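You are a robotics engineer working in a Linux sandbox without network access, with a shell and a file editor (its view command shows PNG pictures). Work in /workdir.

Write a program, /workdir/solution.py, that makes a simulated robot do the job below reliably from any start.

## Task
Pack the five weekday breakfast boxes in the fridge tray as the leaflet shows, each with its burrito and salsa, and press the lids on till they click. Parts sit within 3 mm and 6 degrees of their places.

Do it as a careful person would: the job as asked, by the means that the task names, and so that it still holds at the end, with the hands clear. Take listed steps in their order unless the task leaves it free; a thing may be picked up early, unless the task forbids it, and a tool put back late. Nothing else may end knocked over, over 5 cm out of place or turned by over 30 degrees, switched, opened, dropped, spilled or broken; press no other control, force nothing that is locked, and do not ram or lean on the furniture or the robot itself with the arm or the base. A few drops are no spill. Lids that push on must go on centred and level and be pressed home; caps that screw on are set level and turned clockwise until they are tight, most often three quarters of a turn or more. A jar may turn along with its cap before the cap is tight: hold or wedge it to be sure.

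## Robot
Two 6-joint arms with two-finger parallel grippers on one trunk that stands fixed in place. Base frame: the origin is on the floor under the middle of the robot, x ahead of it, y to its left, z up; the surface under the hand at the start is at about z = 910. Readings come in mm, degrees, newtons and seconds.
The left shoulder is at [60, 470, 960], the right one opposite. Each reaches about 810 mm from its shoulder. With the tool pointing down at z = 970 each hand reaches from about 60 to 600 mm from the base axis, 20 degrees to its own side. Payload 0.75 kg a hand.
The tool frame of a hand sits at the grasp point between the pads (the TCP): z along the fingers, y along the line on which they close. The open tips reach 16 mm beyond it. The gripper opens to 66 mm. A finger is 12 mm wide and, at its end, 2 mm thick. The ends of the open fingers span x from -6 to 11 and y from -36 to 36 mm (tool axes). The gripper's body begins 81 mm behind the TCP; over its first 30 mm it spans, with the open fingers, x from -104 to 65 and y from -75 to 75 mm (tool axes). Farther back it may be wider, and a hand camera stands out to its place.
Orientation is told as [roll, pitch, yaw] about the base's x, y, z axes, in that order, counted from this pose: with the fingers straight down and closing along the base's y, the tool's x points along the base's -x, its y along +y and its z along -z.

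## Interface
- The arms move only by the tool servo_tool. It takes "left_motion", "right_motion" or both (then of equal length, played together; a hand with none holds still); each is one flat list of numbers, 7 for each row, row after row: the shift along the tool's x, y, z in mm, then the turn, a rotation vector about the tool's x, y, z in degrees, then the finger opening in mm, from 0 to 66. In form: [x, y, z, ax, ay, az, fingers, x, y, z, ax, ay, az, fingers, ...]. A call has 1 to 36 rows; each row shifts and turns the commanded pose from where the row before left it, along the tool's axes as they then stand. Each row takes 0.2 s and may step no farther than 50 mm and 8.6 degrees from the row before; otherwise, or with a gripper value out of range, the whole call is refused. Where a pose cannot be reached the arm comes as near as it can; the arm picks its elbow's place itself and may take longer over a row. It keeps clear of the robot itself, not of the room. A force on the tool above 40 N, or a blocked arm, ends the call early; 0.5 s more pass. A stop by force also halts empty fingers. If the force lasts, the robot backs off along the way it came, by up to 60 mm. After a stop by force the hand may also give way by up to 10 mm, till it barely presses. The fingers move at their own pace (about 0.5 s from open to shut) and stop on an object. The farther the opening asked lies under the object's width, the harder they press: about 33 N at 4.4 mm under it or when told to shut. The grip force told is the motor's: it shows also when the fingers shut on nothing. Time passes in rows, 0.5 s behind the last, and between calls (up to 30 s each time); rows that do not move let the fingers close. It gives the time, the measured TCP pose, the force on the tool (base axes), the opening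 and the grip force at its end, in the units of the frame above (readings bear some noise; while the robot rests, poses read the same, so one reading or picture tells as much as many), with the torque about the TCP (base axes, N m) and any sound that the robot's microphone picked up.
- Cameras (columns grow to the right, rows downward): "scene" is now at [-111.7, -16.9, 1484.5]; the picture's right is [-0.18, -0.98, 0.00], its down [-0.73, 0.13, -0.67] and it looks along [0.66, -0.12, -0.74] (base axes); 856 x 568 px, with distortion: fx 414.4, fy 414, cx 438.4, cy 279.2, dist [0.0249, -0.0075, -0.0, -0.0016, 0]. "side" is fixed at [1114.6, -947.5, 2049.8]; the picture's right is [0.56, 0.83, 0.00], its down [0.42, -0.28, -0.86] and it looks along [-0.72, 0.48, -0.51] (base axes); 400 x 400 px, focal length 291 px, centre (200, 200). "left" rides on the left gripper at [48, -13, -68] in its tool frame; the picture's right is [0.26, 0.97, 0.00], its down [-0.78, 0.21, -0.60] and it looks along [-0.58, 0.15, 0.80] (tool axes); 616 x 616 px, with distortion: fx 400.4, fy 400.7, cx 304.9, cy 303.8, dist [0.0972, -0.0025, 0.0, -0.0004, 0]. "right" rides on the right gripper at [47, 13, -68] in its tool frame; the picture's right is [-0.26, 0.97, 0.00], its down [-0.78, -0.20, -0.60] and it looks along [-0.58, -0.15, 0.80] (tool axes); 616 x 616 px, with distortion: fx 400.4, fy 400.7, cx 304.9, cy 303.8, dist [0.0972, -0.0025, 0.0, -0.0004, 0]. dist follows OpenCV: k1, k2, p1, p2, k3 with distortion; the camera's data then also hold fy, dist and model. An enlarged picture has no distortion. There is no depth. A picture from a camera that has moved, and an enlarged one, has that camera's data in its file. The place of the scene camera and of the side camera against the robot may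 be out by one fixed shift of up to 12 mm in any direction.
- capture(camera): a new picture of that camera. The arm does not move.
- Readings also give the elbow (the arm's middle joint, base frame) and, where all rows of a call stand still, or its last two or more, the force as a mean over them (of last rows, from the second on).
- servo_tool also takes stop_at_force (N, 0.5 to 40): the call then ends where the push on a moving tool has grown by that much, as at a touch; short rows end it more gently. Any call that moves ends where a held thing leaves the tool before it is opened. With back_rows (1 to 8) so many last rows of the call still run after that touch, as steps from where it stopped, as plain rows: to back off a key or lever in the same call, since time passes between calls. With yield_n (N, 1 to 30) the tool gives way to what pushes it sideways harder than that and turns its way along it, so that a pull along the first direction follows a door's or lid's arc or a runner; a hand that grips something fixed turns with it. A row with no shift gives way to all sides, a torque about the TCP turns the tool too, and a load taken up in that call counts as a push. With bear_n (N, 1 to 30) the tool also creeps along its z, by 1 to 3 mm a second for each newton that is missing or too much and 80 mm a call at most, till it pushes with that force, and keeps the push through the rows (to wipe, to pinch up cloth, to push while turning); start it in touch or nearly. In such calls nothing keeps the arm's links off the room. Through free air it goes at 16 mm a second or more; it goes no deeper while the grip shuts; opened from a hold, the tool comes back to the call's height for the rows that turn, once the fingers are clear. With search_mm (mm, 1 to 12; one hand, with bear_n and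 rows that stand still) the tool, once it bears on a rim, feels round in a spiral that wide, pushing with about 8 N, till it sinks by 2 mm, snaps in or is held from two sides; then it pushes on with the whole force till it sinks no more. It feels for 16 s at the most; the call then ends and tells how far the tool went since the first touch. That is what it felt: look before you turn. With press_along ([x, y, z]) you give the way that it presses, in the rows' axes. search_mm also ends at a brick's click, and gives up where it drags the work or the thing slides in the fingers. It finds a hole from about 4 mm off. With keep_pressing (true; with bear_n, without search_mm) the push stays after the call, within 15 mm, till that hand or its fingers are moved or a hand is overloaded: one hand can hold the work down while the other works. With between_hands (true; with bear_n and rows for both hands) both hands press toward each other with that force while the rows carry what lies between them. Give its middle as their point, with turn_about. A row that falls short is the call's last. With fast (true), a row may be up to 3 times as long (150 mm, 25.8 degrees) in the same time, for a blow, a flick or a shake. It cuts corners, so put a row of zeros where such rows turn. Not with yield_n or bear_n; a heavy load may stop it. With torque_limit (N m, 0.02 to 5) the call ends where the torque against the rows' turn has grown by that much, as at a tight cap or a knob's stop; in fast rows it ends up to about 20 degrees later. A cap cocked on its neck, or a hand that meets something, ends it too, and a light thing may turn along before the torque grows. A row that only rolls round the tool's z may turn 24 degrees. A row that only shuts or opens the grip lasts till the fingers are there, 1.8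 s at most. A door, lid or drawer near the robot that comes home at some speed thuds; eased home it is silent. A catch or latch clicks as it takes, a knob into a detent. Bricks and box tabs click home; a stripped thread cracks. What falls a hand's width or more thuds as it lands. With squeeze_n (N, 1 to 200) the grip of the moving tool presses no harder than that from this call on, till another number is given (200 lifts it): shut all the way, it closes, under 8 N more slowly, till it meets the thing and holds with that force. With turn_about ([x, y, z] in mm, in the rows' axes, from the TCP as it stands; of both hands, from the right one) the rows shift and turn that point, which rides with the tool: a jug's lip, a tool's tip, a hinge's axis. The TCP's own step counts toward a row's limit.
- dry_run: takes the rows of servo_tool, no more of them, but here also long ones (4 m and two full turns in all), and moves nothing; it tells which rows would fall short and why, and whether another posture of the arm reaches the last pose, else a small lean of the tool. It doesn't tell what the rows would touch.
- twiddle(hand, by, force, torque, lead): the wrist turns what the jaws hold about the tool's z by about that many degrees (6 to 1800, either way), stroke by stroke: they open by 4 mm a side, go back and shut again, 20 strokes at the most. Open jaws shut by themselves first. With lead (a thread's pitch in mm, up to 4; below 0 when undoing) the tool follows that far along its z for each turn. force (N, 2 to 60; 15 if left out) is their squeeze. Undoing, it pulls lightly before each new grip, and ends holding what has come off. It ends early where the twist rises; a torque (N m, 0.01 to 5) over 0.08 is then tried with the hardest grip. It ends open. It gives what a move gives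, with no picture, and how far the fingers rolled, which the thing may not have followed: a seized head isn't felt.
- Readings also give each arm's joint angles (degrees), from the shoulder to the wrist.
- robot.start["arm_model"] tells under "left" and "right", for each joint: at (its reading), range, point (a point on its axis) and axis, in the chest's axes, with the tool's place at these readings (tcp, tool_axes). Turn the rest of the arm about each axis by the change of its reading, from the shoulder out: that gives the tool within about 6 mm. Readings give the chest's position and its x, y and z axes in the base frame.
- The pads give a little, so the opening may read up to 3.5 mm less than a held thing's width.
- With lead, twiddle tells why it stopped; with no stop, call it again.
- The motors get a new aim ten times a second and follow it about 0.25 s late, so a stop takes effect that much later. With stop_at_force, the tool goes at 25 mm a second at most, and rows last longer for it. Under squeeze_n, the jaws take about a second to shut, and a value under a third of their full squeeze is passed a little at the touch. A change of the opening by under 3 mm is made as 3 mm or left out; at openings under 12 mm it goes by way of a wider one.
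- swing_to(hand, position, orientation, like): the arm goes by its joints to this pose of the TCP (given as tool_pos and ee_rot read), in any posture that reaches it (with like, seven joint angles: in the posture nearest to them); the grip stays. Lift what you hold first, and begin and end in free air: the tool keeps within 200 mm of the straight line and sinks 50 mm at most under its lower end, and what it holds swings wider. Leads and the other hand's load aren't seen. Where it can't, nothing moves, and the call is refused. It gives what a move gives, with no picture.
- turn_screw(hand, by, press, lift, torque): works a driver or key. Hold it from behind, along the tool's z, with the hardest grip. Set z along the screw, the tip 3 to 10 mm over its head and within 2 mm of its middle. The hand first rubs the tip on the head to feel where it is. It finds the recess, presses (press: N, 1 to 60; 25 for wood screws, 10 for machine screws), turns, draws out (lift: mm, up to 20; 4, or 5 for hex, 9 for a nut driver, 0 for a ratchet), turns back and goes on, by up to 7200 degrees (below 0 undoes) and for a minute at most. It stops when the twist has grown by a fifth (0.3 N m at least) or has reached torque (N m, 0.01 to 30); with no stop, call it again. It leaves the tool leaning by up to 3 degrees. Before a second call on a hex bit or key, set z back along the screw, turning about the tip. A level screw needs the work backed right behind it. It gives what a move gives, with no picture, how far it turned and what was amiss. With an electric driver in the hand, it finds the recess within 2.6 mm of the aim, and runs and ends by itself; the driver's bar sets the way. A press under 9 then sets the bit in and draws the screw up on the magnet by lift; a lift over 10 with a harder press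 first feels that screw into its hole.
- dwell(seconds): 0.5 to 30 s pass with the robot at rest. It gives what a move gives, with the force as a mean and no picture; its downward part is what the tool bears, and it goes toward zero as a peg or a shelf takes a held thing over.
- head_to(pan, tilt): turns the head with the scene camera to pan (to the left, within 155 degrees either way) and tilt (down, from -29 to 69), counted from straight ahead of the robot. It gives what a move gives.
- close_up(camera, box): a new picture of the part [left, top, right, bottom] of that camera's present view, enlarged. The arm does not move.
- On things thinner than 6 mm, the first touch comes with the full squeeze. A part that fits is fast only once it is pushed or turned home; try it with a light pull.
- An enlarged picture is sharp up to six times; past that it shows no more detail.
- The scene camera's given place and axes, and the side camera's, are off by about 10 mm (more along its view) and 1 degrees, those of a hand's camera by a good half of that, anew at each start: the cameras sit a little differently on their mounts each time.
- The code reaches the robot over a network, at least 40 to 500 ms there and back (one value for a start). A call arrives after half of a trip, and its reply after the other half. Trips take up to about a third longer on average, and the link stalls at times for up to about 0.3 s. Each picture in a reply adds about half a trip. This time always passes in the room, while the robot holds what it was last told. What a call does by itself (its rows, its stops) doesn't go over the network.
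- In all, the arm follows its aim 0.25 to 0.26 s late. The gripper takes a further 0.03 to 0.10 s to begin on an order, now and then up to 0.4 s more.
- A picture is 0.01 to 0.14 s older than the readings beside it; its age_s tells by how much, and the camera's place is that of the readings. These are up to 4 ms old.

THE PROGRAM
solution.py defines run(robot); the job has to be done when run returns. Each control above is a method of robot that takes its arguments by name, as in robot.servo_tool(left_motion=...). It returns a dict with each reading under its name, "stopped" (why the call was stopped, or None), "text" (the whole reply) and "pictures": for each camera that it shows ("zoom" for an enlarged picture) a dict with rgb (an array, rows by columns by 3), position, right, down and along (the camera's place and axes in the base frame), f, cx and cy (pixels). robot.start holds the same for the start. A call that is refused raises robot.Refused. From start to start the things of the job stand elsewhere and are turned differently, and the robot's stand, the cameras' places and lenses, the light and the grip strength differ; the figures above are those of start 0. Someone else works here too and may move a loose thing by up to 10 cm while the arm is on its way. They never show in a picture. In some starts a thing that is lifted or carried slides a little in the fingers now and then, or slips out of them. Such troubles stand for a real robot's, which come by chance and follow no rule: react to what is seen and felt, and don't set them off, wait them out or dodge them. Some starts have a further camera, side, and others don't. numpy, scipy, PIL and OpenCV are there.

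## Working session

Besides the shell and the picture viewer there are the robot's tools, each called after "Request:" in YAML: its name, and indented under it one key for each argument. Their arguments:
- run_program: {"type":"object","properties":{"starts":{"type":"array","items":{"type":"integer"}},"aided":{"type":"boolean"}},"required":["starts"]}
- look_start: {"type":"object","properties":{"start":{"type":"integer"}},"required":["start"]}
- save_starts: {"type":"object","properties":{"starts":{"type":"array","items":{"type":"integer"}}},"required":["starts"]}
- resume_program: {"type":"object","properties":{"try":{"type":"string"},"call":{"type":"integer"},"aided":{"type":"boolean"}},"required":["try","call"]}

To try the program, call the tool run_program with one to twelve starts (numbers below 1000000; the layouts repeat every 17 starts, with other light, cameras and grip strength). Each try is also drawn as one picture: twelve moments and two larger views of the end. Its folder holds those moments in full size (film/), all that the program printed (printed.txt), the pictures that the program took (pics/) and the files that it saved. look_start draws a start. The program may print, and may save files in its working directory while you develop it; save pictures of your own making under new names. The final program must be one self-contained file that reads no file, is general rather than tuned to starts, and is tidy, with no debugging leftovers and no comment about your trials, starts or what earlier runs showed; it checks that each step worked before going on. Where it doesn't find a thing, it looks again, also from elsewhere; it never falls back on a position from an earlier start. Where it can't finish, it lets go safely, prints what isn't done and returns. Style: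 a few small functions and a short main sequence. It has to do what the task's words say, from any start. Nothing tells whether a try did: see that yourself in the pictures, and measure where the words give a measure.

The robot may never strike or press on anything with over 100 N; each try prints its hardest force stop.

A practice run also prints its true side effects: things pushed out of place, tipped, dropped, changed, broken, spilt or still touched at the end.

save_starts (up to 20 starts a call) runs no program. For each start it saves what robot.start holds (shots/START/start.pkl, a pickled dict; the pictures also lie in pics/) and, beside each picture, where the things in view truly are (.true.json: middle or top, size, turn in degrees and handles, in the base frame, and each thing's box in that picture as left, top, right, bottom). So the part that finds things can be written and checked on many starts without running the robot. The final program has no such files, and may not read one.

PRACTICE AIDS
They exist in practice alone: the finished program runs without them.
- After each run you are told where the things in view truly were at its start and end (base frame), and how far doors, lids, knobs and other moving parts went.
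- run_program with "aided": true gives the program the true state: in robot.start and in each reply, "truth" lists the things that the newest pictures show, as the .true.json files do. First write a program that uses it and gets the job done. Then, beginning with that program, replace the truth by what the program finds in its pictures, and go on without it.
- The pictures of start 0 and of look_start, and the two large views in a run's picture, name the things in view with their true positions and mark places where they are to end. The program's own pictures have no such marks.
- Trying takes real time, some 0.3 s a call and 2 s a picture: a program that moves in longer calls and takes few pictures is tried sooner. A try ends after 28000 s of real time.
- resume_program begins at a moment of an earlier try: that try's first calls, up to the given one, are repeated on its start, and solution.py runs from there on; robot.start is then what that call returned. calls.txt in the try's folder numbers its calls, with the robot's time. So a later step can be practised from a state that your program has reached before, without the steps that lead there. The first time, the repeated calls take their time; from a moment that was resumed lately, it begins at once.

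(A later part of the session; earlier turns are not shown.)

```bash
cd /workdir && cat p/a_kin.py p/b_model.py
```

```text
"""Packs five breakfast boxes into the fridge tray: boxes, burritos, salsas, then the lids.

The hand cameras find every part and, in the same filter, calibrate the arms. A planner picks
grasps and hand-over places within reach, and every move is checked in a picture afterwards.
Lengths are in mm and angles in degrees. A part's frame lies in the middle of its underside,
with x along its length (in a box: toward the burrito's compartment) and z up.
"""
from functools import cache
from itertools import product

import cv2
import numpy as np
from scipy.spatial.transform import Rotation

# The leaflet, Monday to Friday.
DAYS = ['MON', 'TUE', 'WED', 'THU', 'FRI']
LEAFLET = {'box': ['red', 'orange', 'yellow', 'green', 'blue'],
           'burrito': ['red', 'green', 'red', 'green', 'red'],
           'cup': ['red', 'red', 'green', 'green', 'red'],
           'lid': ['clear'] * 5}

TABLE = 910.0
SIDE = {'left': 1, 'right': -1}
inv = np.linalg.inv
norm = np.linalg.norm


# ---------------------------------------------------------------- poses and kinematics

def turn(axis, angle):
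    """Rotation matrices about axis 0, 1 or 2, for one angle or an array of them."""
    c, s = np.cos(np.radians(angle)), np.sin(np.radians(angle))
    R = np.zeros(np.shape(angle) + (3, 3))
    i, j = (axis + 1) % 3, (axis + 2) % 3
    R[..., axis, axis], R[..., i, i], R[..., j, j], R[..., j, i], R[..., i, j] = 1, c, c, s, -s
    return R


def pose(position, R=np.eye(3)):
    T = np.zeros(np.broadcast_shapes(np.shape(position)[:-1], R.shape[:-2]) + (4, 4))
    T[..., :3, :3], T[..., :3, 3], T[..., 3, 3] = R, position, 1
    return T


def twist(v):
    return pose(v[:3], cv2.Rodrigues(np.radians(v[3:]))[0])


def untwist(T):
    return np.r_[T[:3, 3], Rotation.from_matrix(T[:3, :3]).as_rotvec(degrees=True)]


def apply(T, points):
    return points @ np.swapaxes(T[..., :3, :3], -1, -2) + T[..., None, :3, 3]


def raised(T, height):
    return pose([0, 0, height]) @ T


def heading(T):
    return np.degrees(np.arctan2(T[1, 0], T[0, 0]))


def wrap(angle, period=360):
    return (angle + period / 2) % period - period / 2


DOWN = np.diag([-1.0, 1.0, -1.0])
FLANGE = turn(1, -90) @ DOWN
UPPER_ARM, FOREARM, HAND = np.array([60.0, 0, 300]), 300.0, 199.7


def shoulder(hand):
    return np.array([60.0, 470 * SIDE[hand], 960])


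def chain(hand, q):
    """The tool's pose at joint angles q, with the joints' axes and points on them."""
    s = SIDE[hand]
    links = [(2, -s, 0, np.zeros(3)), (1, 1, 0, UPPER_ARM), (1, 1, -90, [FOREARM, 0, 0]),
             (0, -s, 0, np.zeros(3)), (1, 1, 0, np.zeros(3)), (0, -s, 0, [HAND, 0, 0])]
    R, p, axes, points = np.eye(3), shoulder(hand), [], []
    for angle, (axis, sense, zero, link) in zip(q, links):
        axes.append(sense * R[:, axis])
        points.append(p)
        R = R @ turn(axis, sense * angle + zero)
        p = p + R @ link
    return pose(p, R @ FLANGE), np.array(axes), np.array(points)


def forward(hand, q):
    return chain(hand, q)[0]


def wrist(hand, T):
    return T[..., :3, 3] - HAND * T[..., :3, 2] - shoulder(hand)


def inverse(hand, T):
    """Joint angles (elbow up) for one pose or many; out of reach, the arm is stretched."""
    s, w, upper = SIDE[hand], wrist(hand, T), norm(UPPER_ARM)
    d = np.minimum(norm(w, axis=-1), upper + FOREARM - 0.01)
    azimuth = np.degrees(np.arctan2(w[..., 1], w[..., 0]))
    rise = np.degrees(np.arctan2(w[..., 2], np.hypot(w[..., 0], w[..., 1])))
    a = np.degrees(np.arccos((upper ** 2 + d ** 2 - FOREARM ** 2) / (2 * upper * d)))
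    b = np.degrees(np.arccos((FOREARM ** 2 + d ** 2 - upper ** 2) / (2 * FOREARM * d)))
    lift = np.degrees(np.arctan2(UPPER_ARM[2], UPPER_ARM[0])) - rise - a
    M = np.swapaxes(turn(2, azimuth) @ turn(1, b - rise), -1, -2) @ T[..., :3, :3] @ FLANGE.T
    angles = np.degrees([-s * np.arctan2(M[..., 1, 0], -M[..., 2, 0]), np.arccos(M[..., 0, 0].clip(-1, 1)),
                         -s * np.arctan2(M[..., 0, 1], M[..., 0, 2])])
    return np.stack([-s * azimuth, lift, b - rise + 90 - lift, *angles], -1)


def attitude(yaw, tilt, roll=0):
    """A tool pointing down, its camera toward yaw, and its tip tilted that way too."""
    return turn(2, yaw) @ turn(0, roll) @ turn(1, -np.asarray(tilt)) @ np.diag([1.0, -1, -1])


def joints(reply, hand):
    """The joint readings, averaged with those that the tool's reading implies."""
    q = np.delete(reply[hand + '_joint angles'], 2)
    R = Rotation.from_euler('xyz', reply[hand + '_ee_rot'], degrees=True).as_matrix() @ DOWN
    return q + wrap(inverse(hand, pose(reply[hand + '_tool_pos'], R)) - q).clip(-0.1, 0.1) / 2


# ---------------------------------------------------------------- the parts and their edges

# Weights of red, green and blue that make a part stand out from its surroundings.
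HUES = {'red': (1, -.5, -.5), 'orange': (1, -.1, -.9), 'yellow': (.55, .45, -1), 'green': (-.7, 1.4, -.7),
        'blue': (-.8, -.2, 1), 'clear': (-4, 0, 4), 'bright': (1, 1, 1), 'dark': (-.3, -.3, -.3)}
# Half length, half width and height.
SIZE = {'tray': (103.5, 215, 15), 'box': (83, 29, 32), 'burrito': (51, 20.6, 42.3), 'cup': (21.3, 21.3, 40),
        'lid': (86.5, 32.5, 28)}
# Outlines: a core's half length and width, and how far the wall stands out from it at each height.
OUTLINE = {'box': ((77, 23), [(3.1, 0), (5.95, 31)]),
           'cup': ((0, 0), [(21.2, 35), (21.3, 39.8)]),
           'lid': ((77, 23), [(8.5, 0), (9.55, 9), (5.45, 26.9)])}
PITCH, LABELS, DIVIDER, BAND = 86.0, (-99.5, -78.4), -31.0, 16.7


def line(start, end, inward, hue, count):
    """Edge samples: rows of point, direction, the side where the hue is stronger, and the hue."""
    start, end = np.array(start, float), np.array(end, float)
    points = start + (np.arange(count)[:, None] + .5) / count * (end - start)
    return np.hstack([points, np.tile([*(end - start), *inward, *HUES[hue]], (count, 1))])


def finger_edges(opening):
    edges = []
    for s in (1, -1):
        a, b, c, d, e = [(x, s * (opening / 2 + y), z) for x, y, z in [
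            (7.4, -.17, 16.2), (-2.3, -.17, 16.2), (7.4, 2.3, 16.2), (13.8, 15.5, -15), (-22.5, 5.5, -40)]]
        edges += [line(a, b, (0, s, 0), 'dark', 6), line(c, d, (-1, 0, 0), 'dark', 16),
                  line(b, e, (0, s, 0), 'dark', 20)]
    return np.vstack(edges)


def tray_edges(eye):
    edges = [line((101.9, -212, 15), (101.9, 212, 15), (-1, 0, 0), 'dark', 40)]
    edges += [line((-100, s * 214.8, 15), (100, s * 214.8, 15), (0, -s, 0), 'dark', 20)
              for s in (1, -1) if s * eye[1] < 214]
    for day, hue in enumerate(LEAFLET['box']):
        y = (2 - day) * PITCH
        edges.append(line((93.6, y - 28, 15), (93.6, y + 28, 15), (1, 0, 0), 'bright', 8))
        for s, x in zip((1, -1), LABELS):
            edges += [line((x, y - 27, 15.5), (x, y + 27, 15.5), (s, 0, 0), hue, 12),
                      line((-97, y + s * 29.07, 15.5), (-81, y + s * 29.07, 15.5), (0, -s, 0), hue, 6),
                      line((-71, y + s * 31, 15), (89, y + s * 31, 15), (0, s, 0), 'bright', 16)]
    return np.vstack(edges)


def outline_edges(kind, hue, eye):
    """The silhouette of a box, cup or lid, as seen from the point eye of its own frame."""
    (length, width), profile = OUTLINE[kind]
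    if length:
        sides = [(x, s * width, 0, s) for s in (1, -1) for x in np.linspace(-length, length, 32)]
        ends = [(s * length, y, s, 0) for s in (1, -1) for y in np.linspace(-width, width, 16)]
        core, out = np.hsplit(np.array(sides + ends), 2)
    else:
        out = turn(2, np.arange(0, 360, 7.5))[:, :2, 0]
        core = 0 * out
    offset, height = np.array(profile).T
    spread = (((core - eye[:2]) * out).sum(1)[:, None] + offset) / np.maximum(eye[2] - height, 1)
    ring, zero = spread.argmax(1), 0 * out[:, 0]
    return np.c_[core + offset[ring, None] * out, height[ring], out[:, 1], -out[:, 0], zero, -out, zero,
                 np.tile(HUES[hue], (len(out), 1))]


def burrito_edges(hue, eye):
    """The outline of the tape round a burrito, whose section is a well-rounded square."""
    a = np.radians(np.arange(-178, 180, 4))
    radius = (abs(np.sin(a)) ** 2.73 + abs(np.cos(a)) ** 2.73) ** (-1 / 2.73)
    y, z = 20.6 * radius * np.sin(a), 21.2 + 21.1 * radius * np.cos(a)
    spread = (y - eye[1]) / np.maximum(eye[2] - z, 1)
    first, last = spread.argmin(), spread.argmax()
    sides = [line((-15, y[i], z[i]), (15, y[i], z[i]), (0, -y[i], 21 - z[i]), hue, 14) for i in (first, last)]
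    return np.vstack(sides + [[s * BAND, y[i], z[i], 0, y[i + 1] - y[i - 1], z[i + 1] - z[i - 1], -s, 0, 0, *HUES[hue]]
                              for s in (1, -1) for i in range(first + 4, last - 3, 2)])


def part_edges(kind, hue, eye):
    if kind == 'tray':
        return tray_edges(eye)
    if kind == 'burrito':
        return burrito_edges(hue, eye)
    divider = [line((DIVIDER + s * 1.55, -22, 27.7), (DIVIDER + s * 1.55, 22, 27.7), (-s, 0, 0), 'bright', 10)
               for s in (1, -1) if kind == 'box' and s * (eye[0] - DIVIDER) < 10]
    return np.vstack([outline_edges(kind, hue, eye)] + divider)
```

```bash
cd /workdir && cat p/c_view.py p/d_world.py
```

```text
# ---------------------------------------------------------------- measuring in a picture

def sample(image, uv, method=cv2.INTER_LINEAR):
    uv = uv.astype(np.float32)
    return cv2.remap(image, uv[..., 0], uv[..., 1], method)


class View:
    """A picture from a hand camera, with the arm's readings beside it."""

    def __init__(self, shot, reply, hand):
        self.lens = shot['pictures'][hand]
        self.hand, self.q, self.opening = hand, joints(reply, hand), reply[hand + '_opening']
        self.rgb = cv2.GaussianBlur(self.lens['rgb'].astype(np.float32), (0, 0), 0.7)
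        self.free = np.pad(np.ones(np.subtract(self.rgb.shape[:2], 12), np.uint8), 6)
        self.slopes = {}

    def project(self, points):
        """Pixels of points in the camera's frame; those beside or behind it land far outside."""
        lens, (k1, k2, p1, p2, k3) = self.lens, self.lens['dist']
        depth = np.maximum(points[..., 2], norm(points[..., :2], axis=-1) / 3 + 1e-6)
        x, y = points[..., 0] / depth, points[..., 1] / depth
        r = np.minimum(x * x + y * y, 1.5)
        radial = 1 + r * (k1 + r * (k2 + r * k3))
        return np.stack([lens['f'] * (x * radial + 2 * p1 * x * y + p2 * (r + 2 * x * x)) + lens['cx'],
                         lens['fy'] * (y * radial + 2 * p2 * x * y + p1 * (r + 2 * y * y)) + lens['cy']], -1)

    def hide(self, mask, points, margin):
        """Clears the convex hull of points in the camera's frame from a mask."""
        hull = cv2.convexHull(self.project(points).round().astype(np.int32))
        cv2.fillConvexPoly(mask, hull, 0)
        cv2.polylines(mask, [hull], True, 0, 2 * margin + 1)

    def hide_fingers(self, tool):
        blade = [(7.4, -.2, 16.2), (-2.3, -.2, 16.2), (7.4, 2.3, 16.2), (18, 24, -35), (-22.5, 5.5, -40),
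                 (-36, 7, -70), (-20, 30, -60)]
        root = [(x, y, z) for x, z in ((15, -27), (18, -60), (-20, -60)) for y in (8, 50)]
        for corners, s in product((blade, root), (1, -1)):
            self.hide(self.free, apply(tool, np.add(corners, [0, self.opening / 2, 0]) * [1, s, 1]), 7)
        self.slopes = {}

    def slope(self, blur):
        """The colour gradients along columns and rows, relative to the brightness."""
        if blur not in self.slopes:
            weight = cv2.GaussianBlur(self.free.astype(np.float32), (0, 0), blur)[..., None] + 1e-6
            smooth = cv2.GaussianBlur(self.rgb * self.free[..., None], (0, 0), blur) / weight
            scale = blur / 8 * self.free[..., None] / (smooth.mean(2, keepdims=True) + 15)
            self.slopes[blur] = [cv2.Sobel(smooth, -1, *order) * scale for order in ((1, 0), (0, 1))]
        return self.slopes[blur]

    def trace(self, edges, T):
        """Where edge samples lie in the picture, their outward normals, and how a twist moves them."""
        points = edges[:, :3]
        steps = [edges[:, 3:6] / norm(edges[:, 3:6], axis=1)[:, None], edges[:, 6:9]]
        steps += [0 * points + e for e in np.eye(3)] + [np.radians(np.cross(e, points)) for e in np.eye(3)]
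        uv = self.project(apply(T, points))
        moves = (self.project(apply(T, points + 0.01 * np.array(steps))) - uv) / 0.01
        normal = moves[0][:, ::-1] * [1, -1] / (norm(moves[0], axis=1)[:, None] + 1e-9)
        normal *= -np.sign((normal * moves[1]).sum(1))[:, None]
        return uv, normal, moves[2:].transpose(1, 2, 0)

    def shows(self, uv):
        column, row = uv.round().clip(0, len(self.free) - 1).astype(int).T
        return self.free[row, column] > 0

    def contrast(self, uv, normal, hues, reach):
        """How much each hue falls off outward, at each pixel within reach along the normals."""
        across = uv[:, None] + np.arange(-reach - 1, reach + 2)[:, None] * normal[:, None]
        along = normal[:, None, ::-1] * [1, -1]
        strip = sum(sample(self.rgb, across + k * along) for k in (-5, -3, -1, 1, 3, 5)) / 6
        level = (strip * hues[:, None]).sum(2)
        return (level[:, :-2] - level[:, 2:]) / (strip.mean((1, 2))[:, None] + 15)

    def nearest_edges(self, uv, normal, hues, reach):
        """The shift along each normal to the likeliest edge; NaN where there is none."""
        c = self.contrast(uv, normal, hues, reach)
        left, middle, right = c[:, :-2], c[:, 1:-1], c[:, 2:]
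        shifts = np.arange(1 - reach, reach)
        merit = middle * ((middle >= left) & (middle > right) & (middle > .05)) * np.exp(-(shifts / reach) ** 2)
        at = np.arange(len(c)), merit.argmax(1)
        fine = (left[at] - right[at]) / np.minimum(left[at] - 2 * middle[at] + right[at], -1e-6) / 2
        shift = shifts[at[1]] + fine.clip(-.5, .5)
        return np.where((merit[at] > 0) & self.shows(uv + shift[:, None] * normal), shift, np.nan)


def search_edges(view, edges, T, spread):
    """The twist, drawn from the covariance spread, that lays the edges best on the picture."""
    uv, normal, motion = view.trace(edges, T)
    near = np.flatnonzero((abs(uv - 308) < 340).all(1))
    near = near[::len(near) // 100 + 1]
    best, root = np.zeros(6), np.linalg.cholesky(spread)
    if len(near) == 0:
        return best
    uv, normal, motion, hues = uv[near], normal[near], motion[near], edges[near, 9:]
    pixels = np.median(norm(motion @ root, axis=(1, 2)))
    for blur, scale in ((5, 1.4), (3, .45), (2, .15)):
        if pixels * scale < blur / 2:
            continue
        draws = best + scale * np.random.default_rng(0).normal(size=(3000, 6)) @ root.T
        draws[0] = best
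        at = uv + np.einsum('nij,dj->dni', motion, draws, optimize=True)
        fall = -sum(np.einsum('dnc,nc->dn', sample(slope, at, cv2.INTER_NEAREST), hues * normal[:, [i]])
                    for i, slope in enumerate(view.slope(blur)))
        score = fall.clip(0, .12).mean(1) - 3e-4 * (np.linalg.solve(root, draws.T) ** 2).sum(0)
        best = draws[score.argmax()]
    return best


class Fit:
    """A pose fitted to a picture: T in the camera's frame, and how well the picture supports it."""

    def __init__(self, view, model, T, spread):
        """model(T) gives the edges that can be seen at a pose; spread is the covariance about T."""
        prior, stiffness = T, np.pad(inv(spread), (0, 1)) + np.diag([0] * 6 + [4])
        self.T, self.seen, self.match = T @ twist(search_edges(view, model(T), T, spread)), 0, 0
        for reach in (8, 5, 4):
            edges = model(self.T)
            uv, normal, motion = view.trace(edges, self.T)
            keep = view.shows(uv)
            self.seen = keep.sum()
            if self.seen < 10:
                self.match = 0
                return
            shift = view.nearest_edges(uv[keep], normal[keep], edges[keep, 9:], reach)
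            found, shift = np.isfinite(shift), np.nan_to_num(shift)
            # The last column lets all edges swell or shrink a little, as blur makes them do.
            A = np.c_[np.einsum('ni,nij->nj', normal[keep], motion[keep]), np.ones(self.seen)]
            offset, step = np.r_[untwist(inv(prior) @ self.T), 0], np.zeros(7)
            for scale in (reach / 2, reach / 4, reach / 4, reach / 5):
                weight = 2 * found / (1 + ((shift - A @ step) / scale) ** 2) ** 2
                step = np.linalg.solve(A.T * weight @ A + stiffness, A.T * weight @ shift - stiffness @ offset)
            self.T = self.T @ twist(step[:6])
        residual = shift - A @ step
        self.edges, self.good = edges[keep], found & (abs(residual) < 1.5)
        self.match, self.share = self.good.mean(), self.seen / len(edges)
        ends = self.good[abs(self.edges[:, 6]) == 1]
        if len(ends) >= 8 and ends.mean() < .3:     # long sides alone also fit a part that has slid along them
            self.match = min(self.match, .35)
        H = A.T * weight @ A
        self.information = H[:6, :6] - np.outer(H[:6, 6], H[6, :6]) / (H[6, 6] + 4)
        self.pull = A[:, :6].T * weight @ residual


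# ---------------------------------------------------------------- what is known of arms and parts

MOUNT = {hand: pose([47.5, -12.6 * s, -67.9], Rotation.from_matrix(
    [[.2558 * s, -.776, -.5766], [.9667, .2053 * s, .1527 * s], [0, -.5965, .8026]]).as_matrix())
    for hand, s in SIDE.items()}
# An arm's errors, as standard deviations: of its joint readings, of its shoulder's place, of its
# camera's mount, and a passing error of its tool.
ARM_DOUBT = np.array([[1, .4, .5, 3, 2, 2], [4, 3, 1.5, .25, .25, .01], [4, 4, 4, .4, .4, .4],
                      [.5, .5, .5, .12, .12, .12]])
MODEL_DOUBT = np.array([.2, .2, .5, .25, .25, .1])


def resting(shift, yaw):
    """The doubt about a part that stands on something."""
    return np.array([shift, shift, .3, .2, .2, yaw])


class Part:
    def __init__(self, kind, hue, index):
        self.kind, self.hue, self.index = kind, hue, index
        self.base = None      # its pose when last set: in the room, or in the tool of the hand that holds it
        self.hand = None
        self.day = None       # the day whose place it fills
        self.shut = False     # a lid: whether it has clicked

    def __str__(self):
        return f'{self.hue} {self.kind}'


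class World:
    """A Kalman filter over the errors of both arms and the poses of all parts."""

    def __init__(self):
        names = [('tray', 'grey')] + [(kind, hue) for kind, hues in LEAFLET.items() for hue in hues]
        self.parts = [Part(kind, hue, 48 + 6 * i + np.arange(6)) for i, (kind, hue) in enumerate(names)]
        self.tray = self.parts[0]
        self.arm = dict(zip(SIDE, np.arange(48).reshape(2, 4, 6)))
        self.x = np.zeros(48 + 6 * len(names))
        self.P = np.diag(np.r_[ARM_DOUBT.flat, ARM_DOUBT.flat, np.ones(6 * len(names))] ** 2)
        self.last_q = {hand: np.zeros(6) for hand in SIDE}
        self.leaflet = (-260, 260)

    def known(self):
        return [part for part in self.parts if part.base is not None]

    def standing(self):
        return [part for part in self.known() if part.hand is None]

    def put(self, part, T, doubt, hand=None):
        part.base, part.hand = T, hand
        self.x[part.index] = self.P[part.index] = self.P[:, part.index] = 0
        self.loosen(part, doubt)

    def loosen(self, part, doubt):
        """Allows for a move of the part: doubt is per axis, or a root of the covariance."""
        root = np.diag(doubt) if np.ndim(doubt) == 1 else doubt
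        self.P[np.ix_(part.index, part.index)] += root @ root.T

    def pose(self, part):
        return part.base @ twist(self.x[part.index])

    def errors(self, hand):
        offsets, foot, _, passing = self.x[self.arm[hand]]
        return offsets, pose(shoulder(hand)) @ twist(foot) @ pose(-shoulder(hand)), twist(passing)

    def tool(self, hand, q):
        """Where the tool truly is when the joints read q."""
        offsets, foot, passing = self.errors(hand)
        return foot @ forward(hand, q + offsets) @ passing

    def aim(self, hand, T):
        """What the joints read when the tool truly is at T."""
        offsets, foot, passing = self.errors(hand)
        return wrap(inverse(hand, inv(foot) @ T @ inv(passing)) - offsets)

    def wrist(self, hand, T):
        return wrist(hand, inv(self.errors(hand)[1]) @ T)

    def mount(self, hand):
        return MOUNT[hand] @ twist(self.x[self.arm[hand][2]])

    def camera(self, view):
        return self.tool(view.hand, view.q) @ self.mount(view.hand)

    def relative(self, view, part):
        """The pose of a part (None: the tool) in the camera's frame."""
        if part is None:
            return inv(self.mount(view.hand))
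        return inv(self.mount(view.hand) if part.hand else self.camera(view)) @ self.pose(part)

    def jacobian(self, view, part):
        back, J = inv(self.relative(view, part)), np.zeros((6, len(self.x)))
        for i in np.r_[self.arm[view.hand].flat, part.index if part else []].astype(int):
            self.x[i] += 1e-3
            D = back @ self.relative(view, part) * 1e3
            self.x[i] -= 1e-3
            J[:, i] = *D[:3, 3], *np.degrees([D[2, 1], D[0, 2], D[1, 0]])
        return J

    def arrive(self, view):
        """Lets the tool's passing error fade with the way that the arm has come."""
        passing = self.arm[view.hand][3]
        keep = np.exp(-norm(view.q - self.last_q[view.hand]) / 40)
        self.x[passing] *= keep
        self.P[passing] *= keep
        self.P[:, passing] *= keep
        self.P[passing, passing] += (1 - keep ** 2) * ARM_DOUBT[3] ** 2
        self.last_q[view.hand] = view.q

    def unhidden(self, view, part, edges, T):
        """Leaves out the edges that other parts hide."""
        points, keep = apply(T, edges[:, :3]), np.ones(len(edges), bool)
        if part.kind == 'box' and part.hand is None and self.pose(part)[2, 3] > TABLE + 3:
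            keep = edges[:, 2] > 0
        for other in self.known():
            clear = other.kind == 'lid' and other.hand and part.kind == 'box'
            if clear or other in (part, self.tray) or other.hand not in (None, view.hand):
                continue
            back = inv(self.relative(view, other))
            eye, ends = back[:3, 3], apply(back, points)
            high = np.add(SIZE[other.kind], [1, 1, 0])
            bounds = (np.array([high * [-1, -1, 0], high])[:, None] - eye) / (ends - eye + 1e-9)
            enter, leave = bounds.min(0).max(1), bounds.max(0).min(1)
            keep &= (enter > leave) | (enter > 1) | (leave < 0)
        return edges[keep]

    def spread(self, view, part):
        """The covariance of the part's pose as this camera sees it."""
        J = self.jacobian(view, part)
        return J @ self.P @ J.T

    def fit(self, view, part):
        def model(T):
            if part is None:
                return finger_edges(view.opening)
            edges = part_edges(part.kind, part.hue, inv(T)[:3, 3])
            if part.kind == 'lid' and part.hand:      # it gives in the grip
                edges[:, 1] *= min(view.opening / 57.2, 1)
            return self.unhidden(view, part, edges, T)
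        return Fit(view, model, self.relative(view, part), self.spread(view, part) + np.diag(MODEL_DOUBT ** 2))

    def absorb(self, view, part, fit):
        soften = inv(np.eye(6) + fit.information * MODEL_DOUBT ** 2)
        information, start = soften @ fit.information, self.x.copy()
        for _ in range(2):
            J = self.jacobian(view, part)
            surprise = untwist(inv(self.relative(view, part)) @ fit.T) + J @ (self.x - start)
            gain = self.P @ J.T @ inv(np.eye(6) + information @ J @ self.P @ J.T)
            self.x = start + gain @ (information @ surprise + soften @ fit.pull)
        self.P = self.P - gain @ information @ J @ self.P
        self.P = (self.P + self.P.T) / 2
```

```bash
cd /workdir && cat p/e_find.py p/f_plan.py
```

```text
# ---------------------------------------------------------------- finding parts

HUE_RANGE = {'red': (-12, 13), 'orange': (14, 34), 'yellow': (37, 62), 'green': (105, 150), 'blue': (211, 232)}
# The coloured patch of each kind: half length, half width and the height at which to look for it.
PATCH = {'tray': (10.6, 29, 15), 'box': (83, 29, 18), 'burrito': (BAND, 21, 33), 'cup': (18, 18, 38),
         'lid': (86, 32, 14)}
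CELL = 2.0
COUNTER = (255, 870)


def corners(kind):
    length, width, height = SIZE[kind]
    return np.array([(x, y, z) for x in (length, -length) for y in (width, -width) for z in (0, height)])


def colour_map(view, hue):
    angle, saturation, value = cv2.split(cv2.cvtColor(view.rgb, cv2.COLOR_RGB2HSV))
    if hue == 'clear':
        blueness = 8 * (view.rgb[..., 2] - view.rgb[..., 0]) / (view.rgb.mean(2) + 15)
        return np.where(saturation < .35, blueness, np.median(blueness[saturation < .35]))
    low, high = HUE_RANGE[hue]
    return ((saturation - .33) / .12).clip(0, 1) * ((angle - low) % 360 < high - low) * (value > 20)


def patches(world, view, kind, hue, mask):
    """Where a patch of this kind and hue stands out in a plan view of the picture, best first."""
    length, width, height = PATCH[kind]
    camera, n = world.camera(view), 321
    axis = camera[:3, 2]
    centre = camera[:3, 3] + axis * (camera[2, 3] - TABLE - height) / max(-axis[2], .7)
    steps = (np.arange(n) - n // 2) * CELL
    grid = np.stack(np.broadcast_arrays(centre[0] + steps, centre[1] + steps[:, None], TABLE + height), -1)
    uv = view.project(apply(inv(camera), grid))
    seen = sample(mask, uv, cv2.INTER_NEAREST).astype(np.float32)
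    plan = np.dstack([sample(colour_map(view, hue), uv) * seen, seen])
    if hue != 'clear' and plan[..., 0].sum() * CELL ** 2 < length * width:
        return []
    best, yaws = np.zeros((n, n), np.float32), np.zeros((n, n))
    for yaw in [0] if kind == 'cup' else range(0, 180, 5):
        M = cv2.getRotationMatrix2D((n // 2, n // 2), yaw, 1)
        turned = cv2.warpAffine(plan, M, (n, n))
        sizes = [tuple(2 * round((half + rim) / CELL) + 1 for half in (length, width)) for rim in (-1, 3, 11)]
        inner, gap, outer = [cv2.boxFilter(turned, -1, size, normalize=False) for size in sizes]
        ring, share = outer - gap, inner[..., 1] / np.prod(sizes[0])
        score = (inner[..., 0] / (inner[..., 1] + 10) - ring[..., 0] / (ring[..., 1] + 10)) * share ** .5
        score = cv2.warpAffine(score * (share > .5), M, (n, n), flags=cv2.WARP_INVERSE_MAP | cv2.INTER_LINEAR)
        yaws[score > best], best = yaw, np.maximum(score, best)
    found, best = [], best * (grid[..., 0] > COUNTER[0])
    while best.max() > .3 and len(found) < 6:
        at = np.unravel_index(best.argmax(), best.shape)
        found.append(pose([*grid[at][:2], TABLE], turn(2, yaws[at])))
        local = abs(apply(inv(found[-1]), grid))
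        best[(local[..., 0] < length + 15) & (local[..., 1] < width + 15)] = 0
    return found


def tray_guesses(world, view, mask):
    """Tray poses from pairs of day labels."""
    labels = [(day, T[:3, 3]) for day, hue in enumerate(LEAFLET['box'])
              for T in patches(world, view, 'tray', hue, mask)[:2]]
    for first, a in labels:
        for second, b in labels:
            if second > first and abs(norm(a - b) / (second - first) / PITCH - 1) < .1:
                R = turn(2, np.degrees(np.arctan2(*(a - b)[1::-1])) - 90)
                yield pose((a + b) / 2 - R @ [np.mean(LABELS), (2 - (first + second) / 2) * PITCH, 0], R)


def foil(world, view, fit):
    """How much both ends of a supposed burrito look like crinkled foil."""
    x, y = np.meshgrid(np.arange(25, 44, 1.5), np.arange(-13, 14, 1.5))
    scores = []
    for s in (1, -1):
        uv = view.project(apply(fit.T, np.stack([s * x, y, 21 + np.sqrt(21 ** 2 - y * y)], -1)))
        if view.shows(uv.reshape(-1, 2)).mean() > .9:
            rgb = sample(view.rgb, uv)
            grey = rgb.min(2) > .6 * rgb.max(2)
            scores.append((abs(np.diff(np.log(rgb.mean(2) + 15), axis=1)) * grey[:, 1:]).mean())
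    return min(scores, default=0)


def saturation(view, fit):
    """How strongly coloured the inside of a supposed lid is."""
    uv = view.project(apply(fit.T, hull_points('lid') * [.8, .6, 0] + [0, 0, 14]))
    rgb = sample(view.rgb, uv[None, view.shows(uv)])[0] + 5
    return np.median(1 - rgb.min(1) / rgb.max(1))


def merit(world, view, part, fit):
    """How well a fit shows this part; zero if it does not."""
    if fit.match < .72 or fit.share < (.25 if part.kind == 'tray' else .55):
        return 0
    if part.kind == 'burrito':
        return fit.match + 5 * foil(world, view, fit)
    if part.kind == 'lid' and saturation(view, fit) > .3:
        return 0
    if part.kind in ('box', 'lid'):
        divider = fit.edges[:, 9:].min(1) > 0
        sides = [fit.good[(fit.edges[:, axis] == s) & ~divider] for axis in (6, 7) for s in (1, -1)]
        shown = [side.mean() for side in sides if len(side) >= 6]
        if len(shown) < 3 or min(shown) < .4 or (part.kind == 'box' and fit.good[divider].sum() < 7):
            return 0
    return fit.good.sum()


def adopt(world, view, part, guesses):
    """Takes the best of some guessed poses as the part's, if the picture bears it out."""
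    best = (0, None, None)
    for T in guesses:
        world.put(part, T, resting(4, 4))
        fit = world.fit(view, part)
        best = max(best, (merit(world, view, part, fit), T, fit), key=lambda entry: entry[0])
    part.base = None
    if best[0]:
        world.put(part, best[1], resting(100, 30))
        world.absorb(view, part, best[2])
    return best[0] > 0


def discover(world, view):
    """Looks in the unexplained part of a picture for the parts whose place is unknown."""
    for kind, hue in dict.fromkeys((part.kind, part.hue) for part in world.parts if part.base is None):
        mask = view.free.copy()
        for other in world.known():
            if other.hand in (None, view.hand) and (other is not world.tray or kind == 'lid'):
                view.hide(mask, apply(world.relative(view, other), corners(other.kind)), 0)
        if kind == 'tray':
            adopt(world, view, world.tray, tray_guesses(world, view, mask))
            continue
        for T in patches(world, view, kind, hue, mask):
            missing = [p for p in world.parts if (p.kind, p.hue) == (kind, hue) and p.base is None]
            turns = {'box': (0, 180), 'burrito': (0, 90)}.get(kind, (0,))
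            if missing:
                adopt(world, view, missing[0], [T @ pose([0, 0, 0], turn(2, a)) for a in turns])


def track(world, view, part):
    """Updates a known part from a picture; if it is plainly not there, its place becomes unknown."""
    uv = view.project(apply(world.relative(view, part), corners(part.kind)))
    if part.hand not in (None, view.hand) or (uv.max(0) < 0).any() or (uv.min(0) > 616).any():
        return None
    fit = world.fit(view, part)
    if fit.seen < 20:
        return None
    loose = part is not world.tray and part.hand is None and part.day is None
    if fit.match < .8 and loose:
        before = world.P.copy()
        world.loosen(part, resting(6, 4))
        moved = world.fit(view, part)
        if moved.match > max(.75, fit.match + .15) and moved.share > .4:
            fit = moved
        else:
            world.P = before
    if fit.match > .6:
        world.absorb(view, part, fit)
    elif fit.match < .4 and fit.share > .6 and loose:
        part.base = None
    return fit


def observe(world, view):
    """Updates the world from one picture, and gives the fits of the parts that it shows."""
    world.arrive(view)
    if np.trace(world.spread(view, None)[:3, :3]) > .3:
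        fit = world.fit(view, None)
        if fit.match > .85:
            world.absorb(view, None, fit)
    view.hide_fingers(world.relative(view, None))
    fits = {part: track(world, view, part) for part in world.known() if part.day is None or part.kind == 'box'}
    discover(world, view)
    return {part: fit for part, fit in fits.items() if fit and fit.match > .6}


# ---------------------------------------------------------------- planning grasps

TIP = np.array([2.5, 0, 16.2])            # the middle between the fingertips, in the tool's frame
REACH = 602.5                             # from the shoulder to the wrist, just short of a straight arm
LOWEST, HIGHEST = np.array([-170, -98, 10, -168, 14, -172]), np.array([170, 64, 165, 168, 121, 172])
OPEN = 66.0
TILTS = (-28, -15, 0, 10, 20, 28, 35, 41, 46, 51, 55)
WIDTH = {'box': 57, 'burrito': 41, 'cup': 42.5, 'lid': 57.5}   # between the fingers
DROP = {'burrito': 4.5}                   # let go this high: the fingers don't fit between it and its box
SYMMETRY = {'box': [0], 'burrito': [0, 180], 'cup': range(0, 360, 10), 'lid': [0, 180]}
BODY = np.array([(x, y, z) for x in (-35, 35) for y in range(-75, 76, 25) for z in (-81, -110)]
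                + [(x, y, z) for x, z in ((65, -62), (65, -85), (45, -55), (-65, -100), (-83, -97), (-101, -94),
                                          (-110, -117)) for y in (-24, 0, 24)]
                + [(x, y, z) for x in (-38, 38) for y in (-35, 35) for z in (-150, -200, -240)], float)


@cache
def hand_points(opening):
    """Points on the hand, and the clearance that each should keep."""
    fingers = [(x, s * (opening / 2 + y), TIP[2] - d) for d in (0, 3, 6, 9, 12, 16, 20, 25, 32, 42, 56, 75)
               for x in (-2.3 - .36 * d, 7.4 + .2 * d) for y in (.1 * d, 2.3 + .43 * min(d, 50)) for s in (1, -1)]
    points = np.vstack([fingers, BODY])
    return points, np.minimum(.05 * (TIP[2] - points[:, 2]), 5)


def distance(kind, points):
    """How far points in a part's frame lie outside the part."""
    length, width, height = SIZE[kind]
    x, y, z = np.moveaxis(points, -1, 0)
    side = np.hypot(x, y) - width if kind == 'cup' else np.maximum(abs(x) - length, abs(y) - width)
    if kind != 'box':
        return np.maximum(side + 3.5 * (kind == 'lid') * (z > 10), z - height)
    wall = np.maximum(abs(side + 1 + .09 * (height - z).clip(0)) - 1, z - height)
    divider = np.maximum(np.maximum(abs(x - DIVIDER) - 1.5, z - 28), side)
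    return np.minimum(np.minimum(wall, divider), np.maximum(side, z - 3))


def leaflet_span(world):
    """Between which y of the tray's frame the leaflet can stand, given the parts beside it."""
    right, left = -260, 260
    for part in world.standing():
        points = apply(inv(world.pose(world.tray)) @ world.pose(part), hull_points(part.kind))
        for y in points[points[:, 0] > 115, 1]:
            right, left = (right, min(left, y - 8)) if y > 0 else (max(right, y + 8), left)
    return right, left


def room_distance(world, points):
    """How far points keep from the counter, the wall, and the leaflet that leans behind the tray."""
    tray = pose([545, 0, TABLE]) if world.tray.base is None else world.pose(world.tray)
    x, y, z = np.moveaxis(apply(inv(tray), points), -1, 0)
    leaflet = np.maximum(np.maximum((108 + .3 * z - x) * .95, z - 320),
                         np.maximum(y - world.leaflet[1], world.leaflet[0] - y))
    return np.minimum(np.minimum(leaflet, z), COUNTER[1] - points[..., 0])


def clearance(world, points, skip=()):
    """The distance of each point from the nearest thing in the room."""
    least = room_distance(world, points)
    for part in world.standing():
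        T = world.pose(part)
        near = (points[..., 2] < T[2, 3] + 70) & (abs(points[..., :2] - T[:2, 3]).max(-1) < max(SIZE[part.kind]) + 50)
        if part not in skip and near.any():
            least[near] = np.minimum(least[near], distance(part.kind, apply(inv(T), points[near])))
    return least


def hull_points(kind):
    """Points round the underside of a part."""
    length, width, _ = SIZE[kind]
    return np.array([(x, y, 0) for x in np.linspace(-length, length, 9) for y in (-width, 0, width)])


class Grasp:
    """A way to hold a part: T is the tool's pose in the part's frame."""

    def __init__(self, hand, x, y, lowest, yaw, tilt, width, cost):
        R = attitude(yaw, tilt)
        self.T = pose([x, y, lowest + 4.85 * abs(R[2, 0])] - R @ TIP, R)
        self.hand, self.width = hand, width
        self.opening = min(width + (18 if width < 10 else 14), OPEN)
        self.cost = cost + (8 - tilt / 10 if tilt < 0 else (abs(tilt - 30) / 20) ** 2)


@cache
def grasps(kind):
    pinches = [(x, y * np.sign(yaw), z, yaw, 3, z / 4) for x in (-81, DIVIDER, 81) for y, z in ((0, 20), (10, 20), (0, 26))
               for yaw in (90, -90) if x != DIVIDER or z == 20]
    pinches += [(x, y, 22, yaw, 3, 7) for x in (-56, 56) for y in (-28, 28) for yaw in (0, 180)]
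    spots = {'box': [(x, 0, 18, yaw, WIDTH[kind], (x / 60) ** 2) for x in range(-60, 61, 15) for yaw in (0, 180)] + pinches,
             'burrito': [(3, 0, 25, 0, WIDTH[kind], 0)],
             'cup': [(0, 0, 31.5, 0, WIDTH[kind], 0)],
             'lid': [(x, 0, 13, skew, WIDTH[kind], (x / 40) ** 2 + abs(skew))
                     for x in (-60, -45, -30, 45, 60) for skew in (0, -4, 4)]}[kind]
    options = [Grasp(hand, x, y, z, yaw, tilt, width, cost)
               for hand in SIDE for x, y, z, yaw, width, cost in spots for tilt in TILTS]
    return [grasp for grasp in options if distance(kind, apply(grasp.T, hand_points(grasp.opening)[0])).min() > .9]


@cache
def touches(*places):
    """Ways to set the shut fingertips on top of a lid, at these places along it."""
    return [Grasp(hand, x, 0, SIZE['lid'][2], yaw, tilt, 0, 0)
            for hand in SIDE for x in places for yaw in range(0, 180, 10) for tilt in (-60, -50, -40, *TILTS)]


def strain(world, hand, tools):
    """What it costs an arm to bring its tool to these poses; infinite if it can't."""
    q = world.aim(hand, tools)
    w = world.wrist(hand, tools)
    spare = REACH - norm(w, axis=-1)
    play = np.minimum(q - LOWEST, HIGHEST - q).min(-1)
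    able = (spare > 0) & (play > 0) & (norm(w[..., :2], axis=-1) > 190)
    return np.where(able, 5 * np.exp(-abs(spare) / 12) + 2 * np.exp(-abs(play) / 3), np.inf)


class Spot:
    """A place for a part, with the cost of each grasp there. picking: the fingers open wide there."""

    def __init__(self, world, part, T, options, picking, cost=0):
        self.world, self.part, self.T, self.options, self.picking = world, part, T, options, picking
        self.variants = T @ pose([0, 0, 0], turn(2, np.array(SYMMETRY[part.kind])))
        self.tools = self.variants[:, None] @ np.array([grasp.T for grasp in options])
        self.costs, self.checked = np.full(self.tools.shape[:2], float(cost)), False
        for hand in SIDE:
            own = np.array([grasp.hand == hand for grasp in options])
            self.costs[:, own] += strain(world, hand, self.tools[:, own])

    def check(self):
        """Adds the cost of coming near other things."""
        openings = np.array([grasp.opening if self.picking else grasp.width + 3 for grasp in self.options])
        for opening in set(openings):
            which = np.isfinite(self.costs) & (openings == opening)
            points, margin = hand_points(opening)
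            points = apply(raised(self.tools[which], 0 if self.picking else DROP.get(self.part.kind, 0)), points)
            slack = (clearance(self.world, points, [self.part]) - margin).min(1)
            self.costs[which] += np.where(slack > -1, 2 * np.exp(-slack.clip(-1) / 2), np.inf)
        self.checked = True
        return self

    def tool(self, index):
        return self.tools[self.costs[:, index].argmin(), index]


def is_free(world, part, T, room=10):
    points = apply(T, hull_points(part.kind) + [0, 0, room + 1])
    others = [world.tray] if T[2, 3] > TABLE + 1 else []
    inside = points[:, 0].min() > COUNTER[0] + 8 and abs(points[:, 1]).max() < 530
    flat = [distance(other.kind, apply(inv(world.pose(other)), points) * [1, 1, 0]).min()
            for other in world.standing() if other is not part and other not in others]
    return inside and min(flat + [room_distance(world, points).min()]) > room


def stages(world, part):
    """Free places where a part can be set down for a new grasp: on the counter, a box also on the tray."""
    step = {'box': 30, 'burrito': 30, 'cup': 360, 'lid': 15}[part.kind]
    yaws = range(0, 360 if part.kind == 'box' else 180, step)
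    side = np.sign(world.pose(part)[1, 3]) if part.hand is None else SIDE[part.hand]
    places = [(x, y) for x in (310, 350, 385) for y in range(-120, 121, 40)]
    places += [(x, side * y) for x in (360, 440, 520, 600) for y in (280, 360, 440)]
    poses = [pose([x, y, TABLE], turn(2, yaw)) for x, y in places for yaw in yaws]
    if part.kind == 'box':
        poses += [world.pose(world.tray) @ pose([x, y, 15], turn(2, s * yaw))
                  for yaw, rows in ((90, (-40, -10)), (60, (-10,)), (120, (-10,))) for s in (1, -1)
                  for x in rows for y in np.arange(-3, 4) * PITCH / 2 if yaw == 90 or y % PITCH == 0]
    return [T for T in poses if is_free(world, part, T)]


def plan(world, part, goal, legs=3):
    """The cheapest way to the goal in up to so many carries: its cost, first grasp and first two spots."""
    options = grasps(part.kind)
    fees = np.array([grasp.cost for grasp in options]) + 10
    start = Spot(world, part, world.pose(part), options, True).check()
    end = Spot(world, part, goal, options, False).check()
    held, final = start.costs.min(0) + fees, end.costs.min(0)
    if np.isinf(held.min() + final.min()):
        return np.inf, None, None, None
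    direct = held + final
    if direct.min() < 22 or legs == 1:
        return direct.min(), options[direct.argmin()], start, end
    spots = [Spot(world, part, T, options, True) for T in stages(world, part)]
    while True:
        table = np.array([spot.costs.min(0) for spot in spots] + [final + np.inf])
        best, reached, trail = (direct.min(), [direct.argmin()], []), held, []
        for _ in range(legs - 1):
            came_by = (reached + table).argmin(1)
            onward = (reached + table).min(1)[:, None] + table + fees
            trail.append((onward.argmin(0), came_by))
            reached = onward.min(0)
            if (reached + final).min() < best[0]:
                best = ((reached + final).min(), [(reached + final).argmin()], [])
                for left_from, grasp_before in reversed(trail):
                    best[2].insert(0, spots[left_from[best[1][0]]])
                    best[1].insert(0, grasp_before[left_from[best[1][0]]])
        unchecked = [spot for spot in best[2] if not spot.checked]
        if not unchecked:
            return best[0], options[best[1][0]], start, (best[2] + [end])[0]
        for spot in unchecked:
            spot.check()


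def goal_pose(world, kind, day):
    """Where a part of this kind belongs on this day: a box in its pocket, the rest in or on that box."""
    if kind == 'box':
        return world.pose(world.tray) @ pose([8.3, (2 - day) * PITCH, 6])
    box, = [part for part in world.parts if part.kind == 'box' and part.day == day]
    return world.pose(box) @ pose({'burrito': [25.5, 0, 2.5], 'cup': [-56.5, 0, 2.5], 'lid': [0, 0, 24]}[kind])
```

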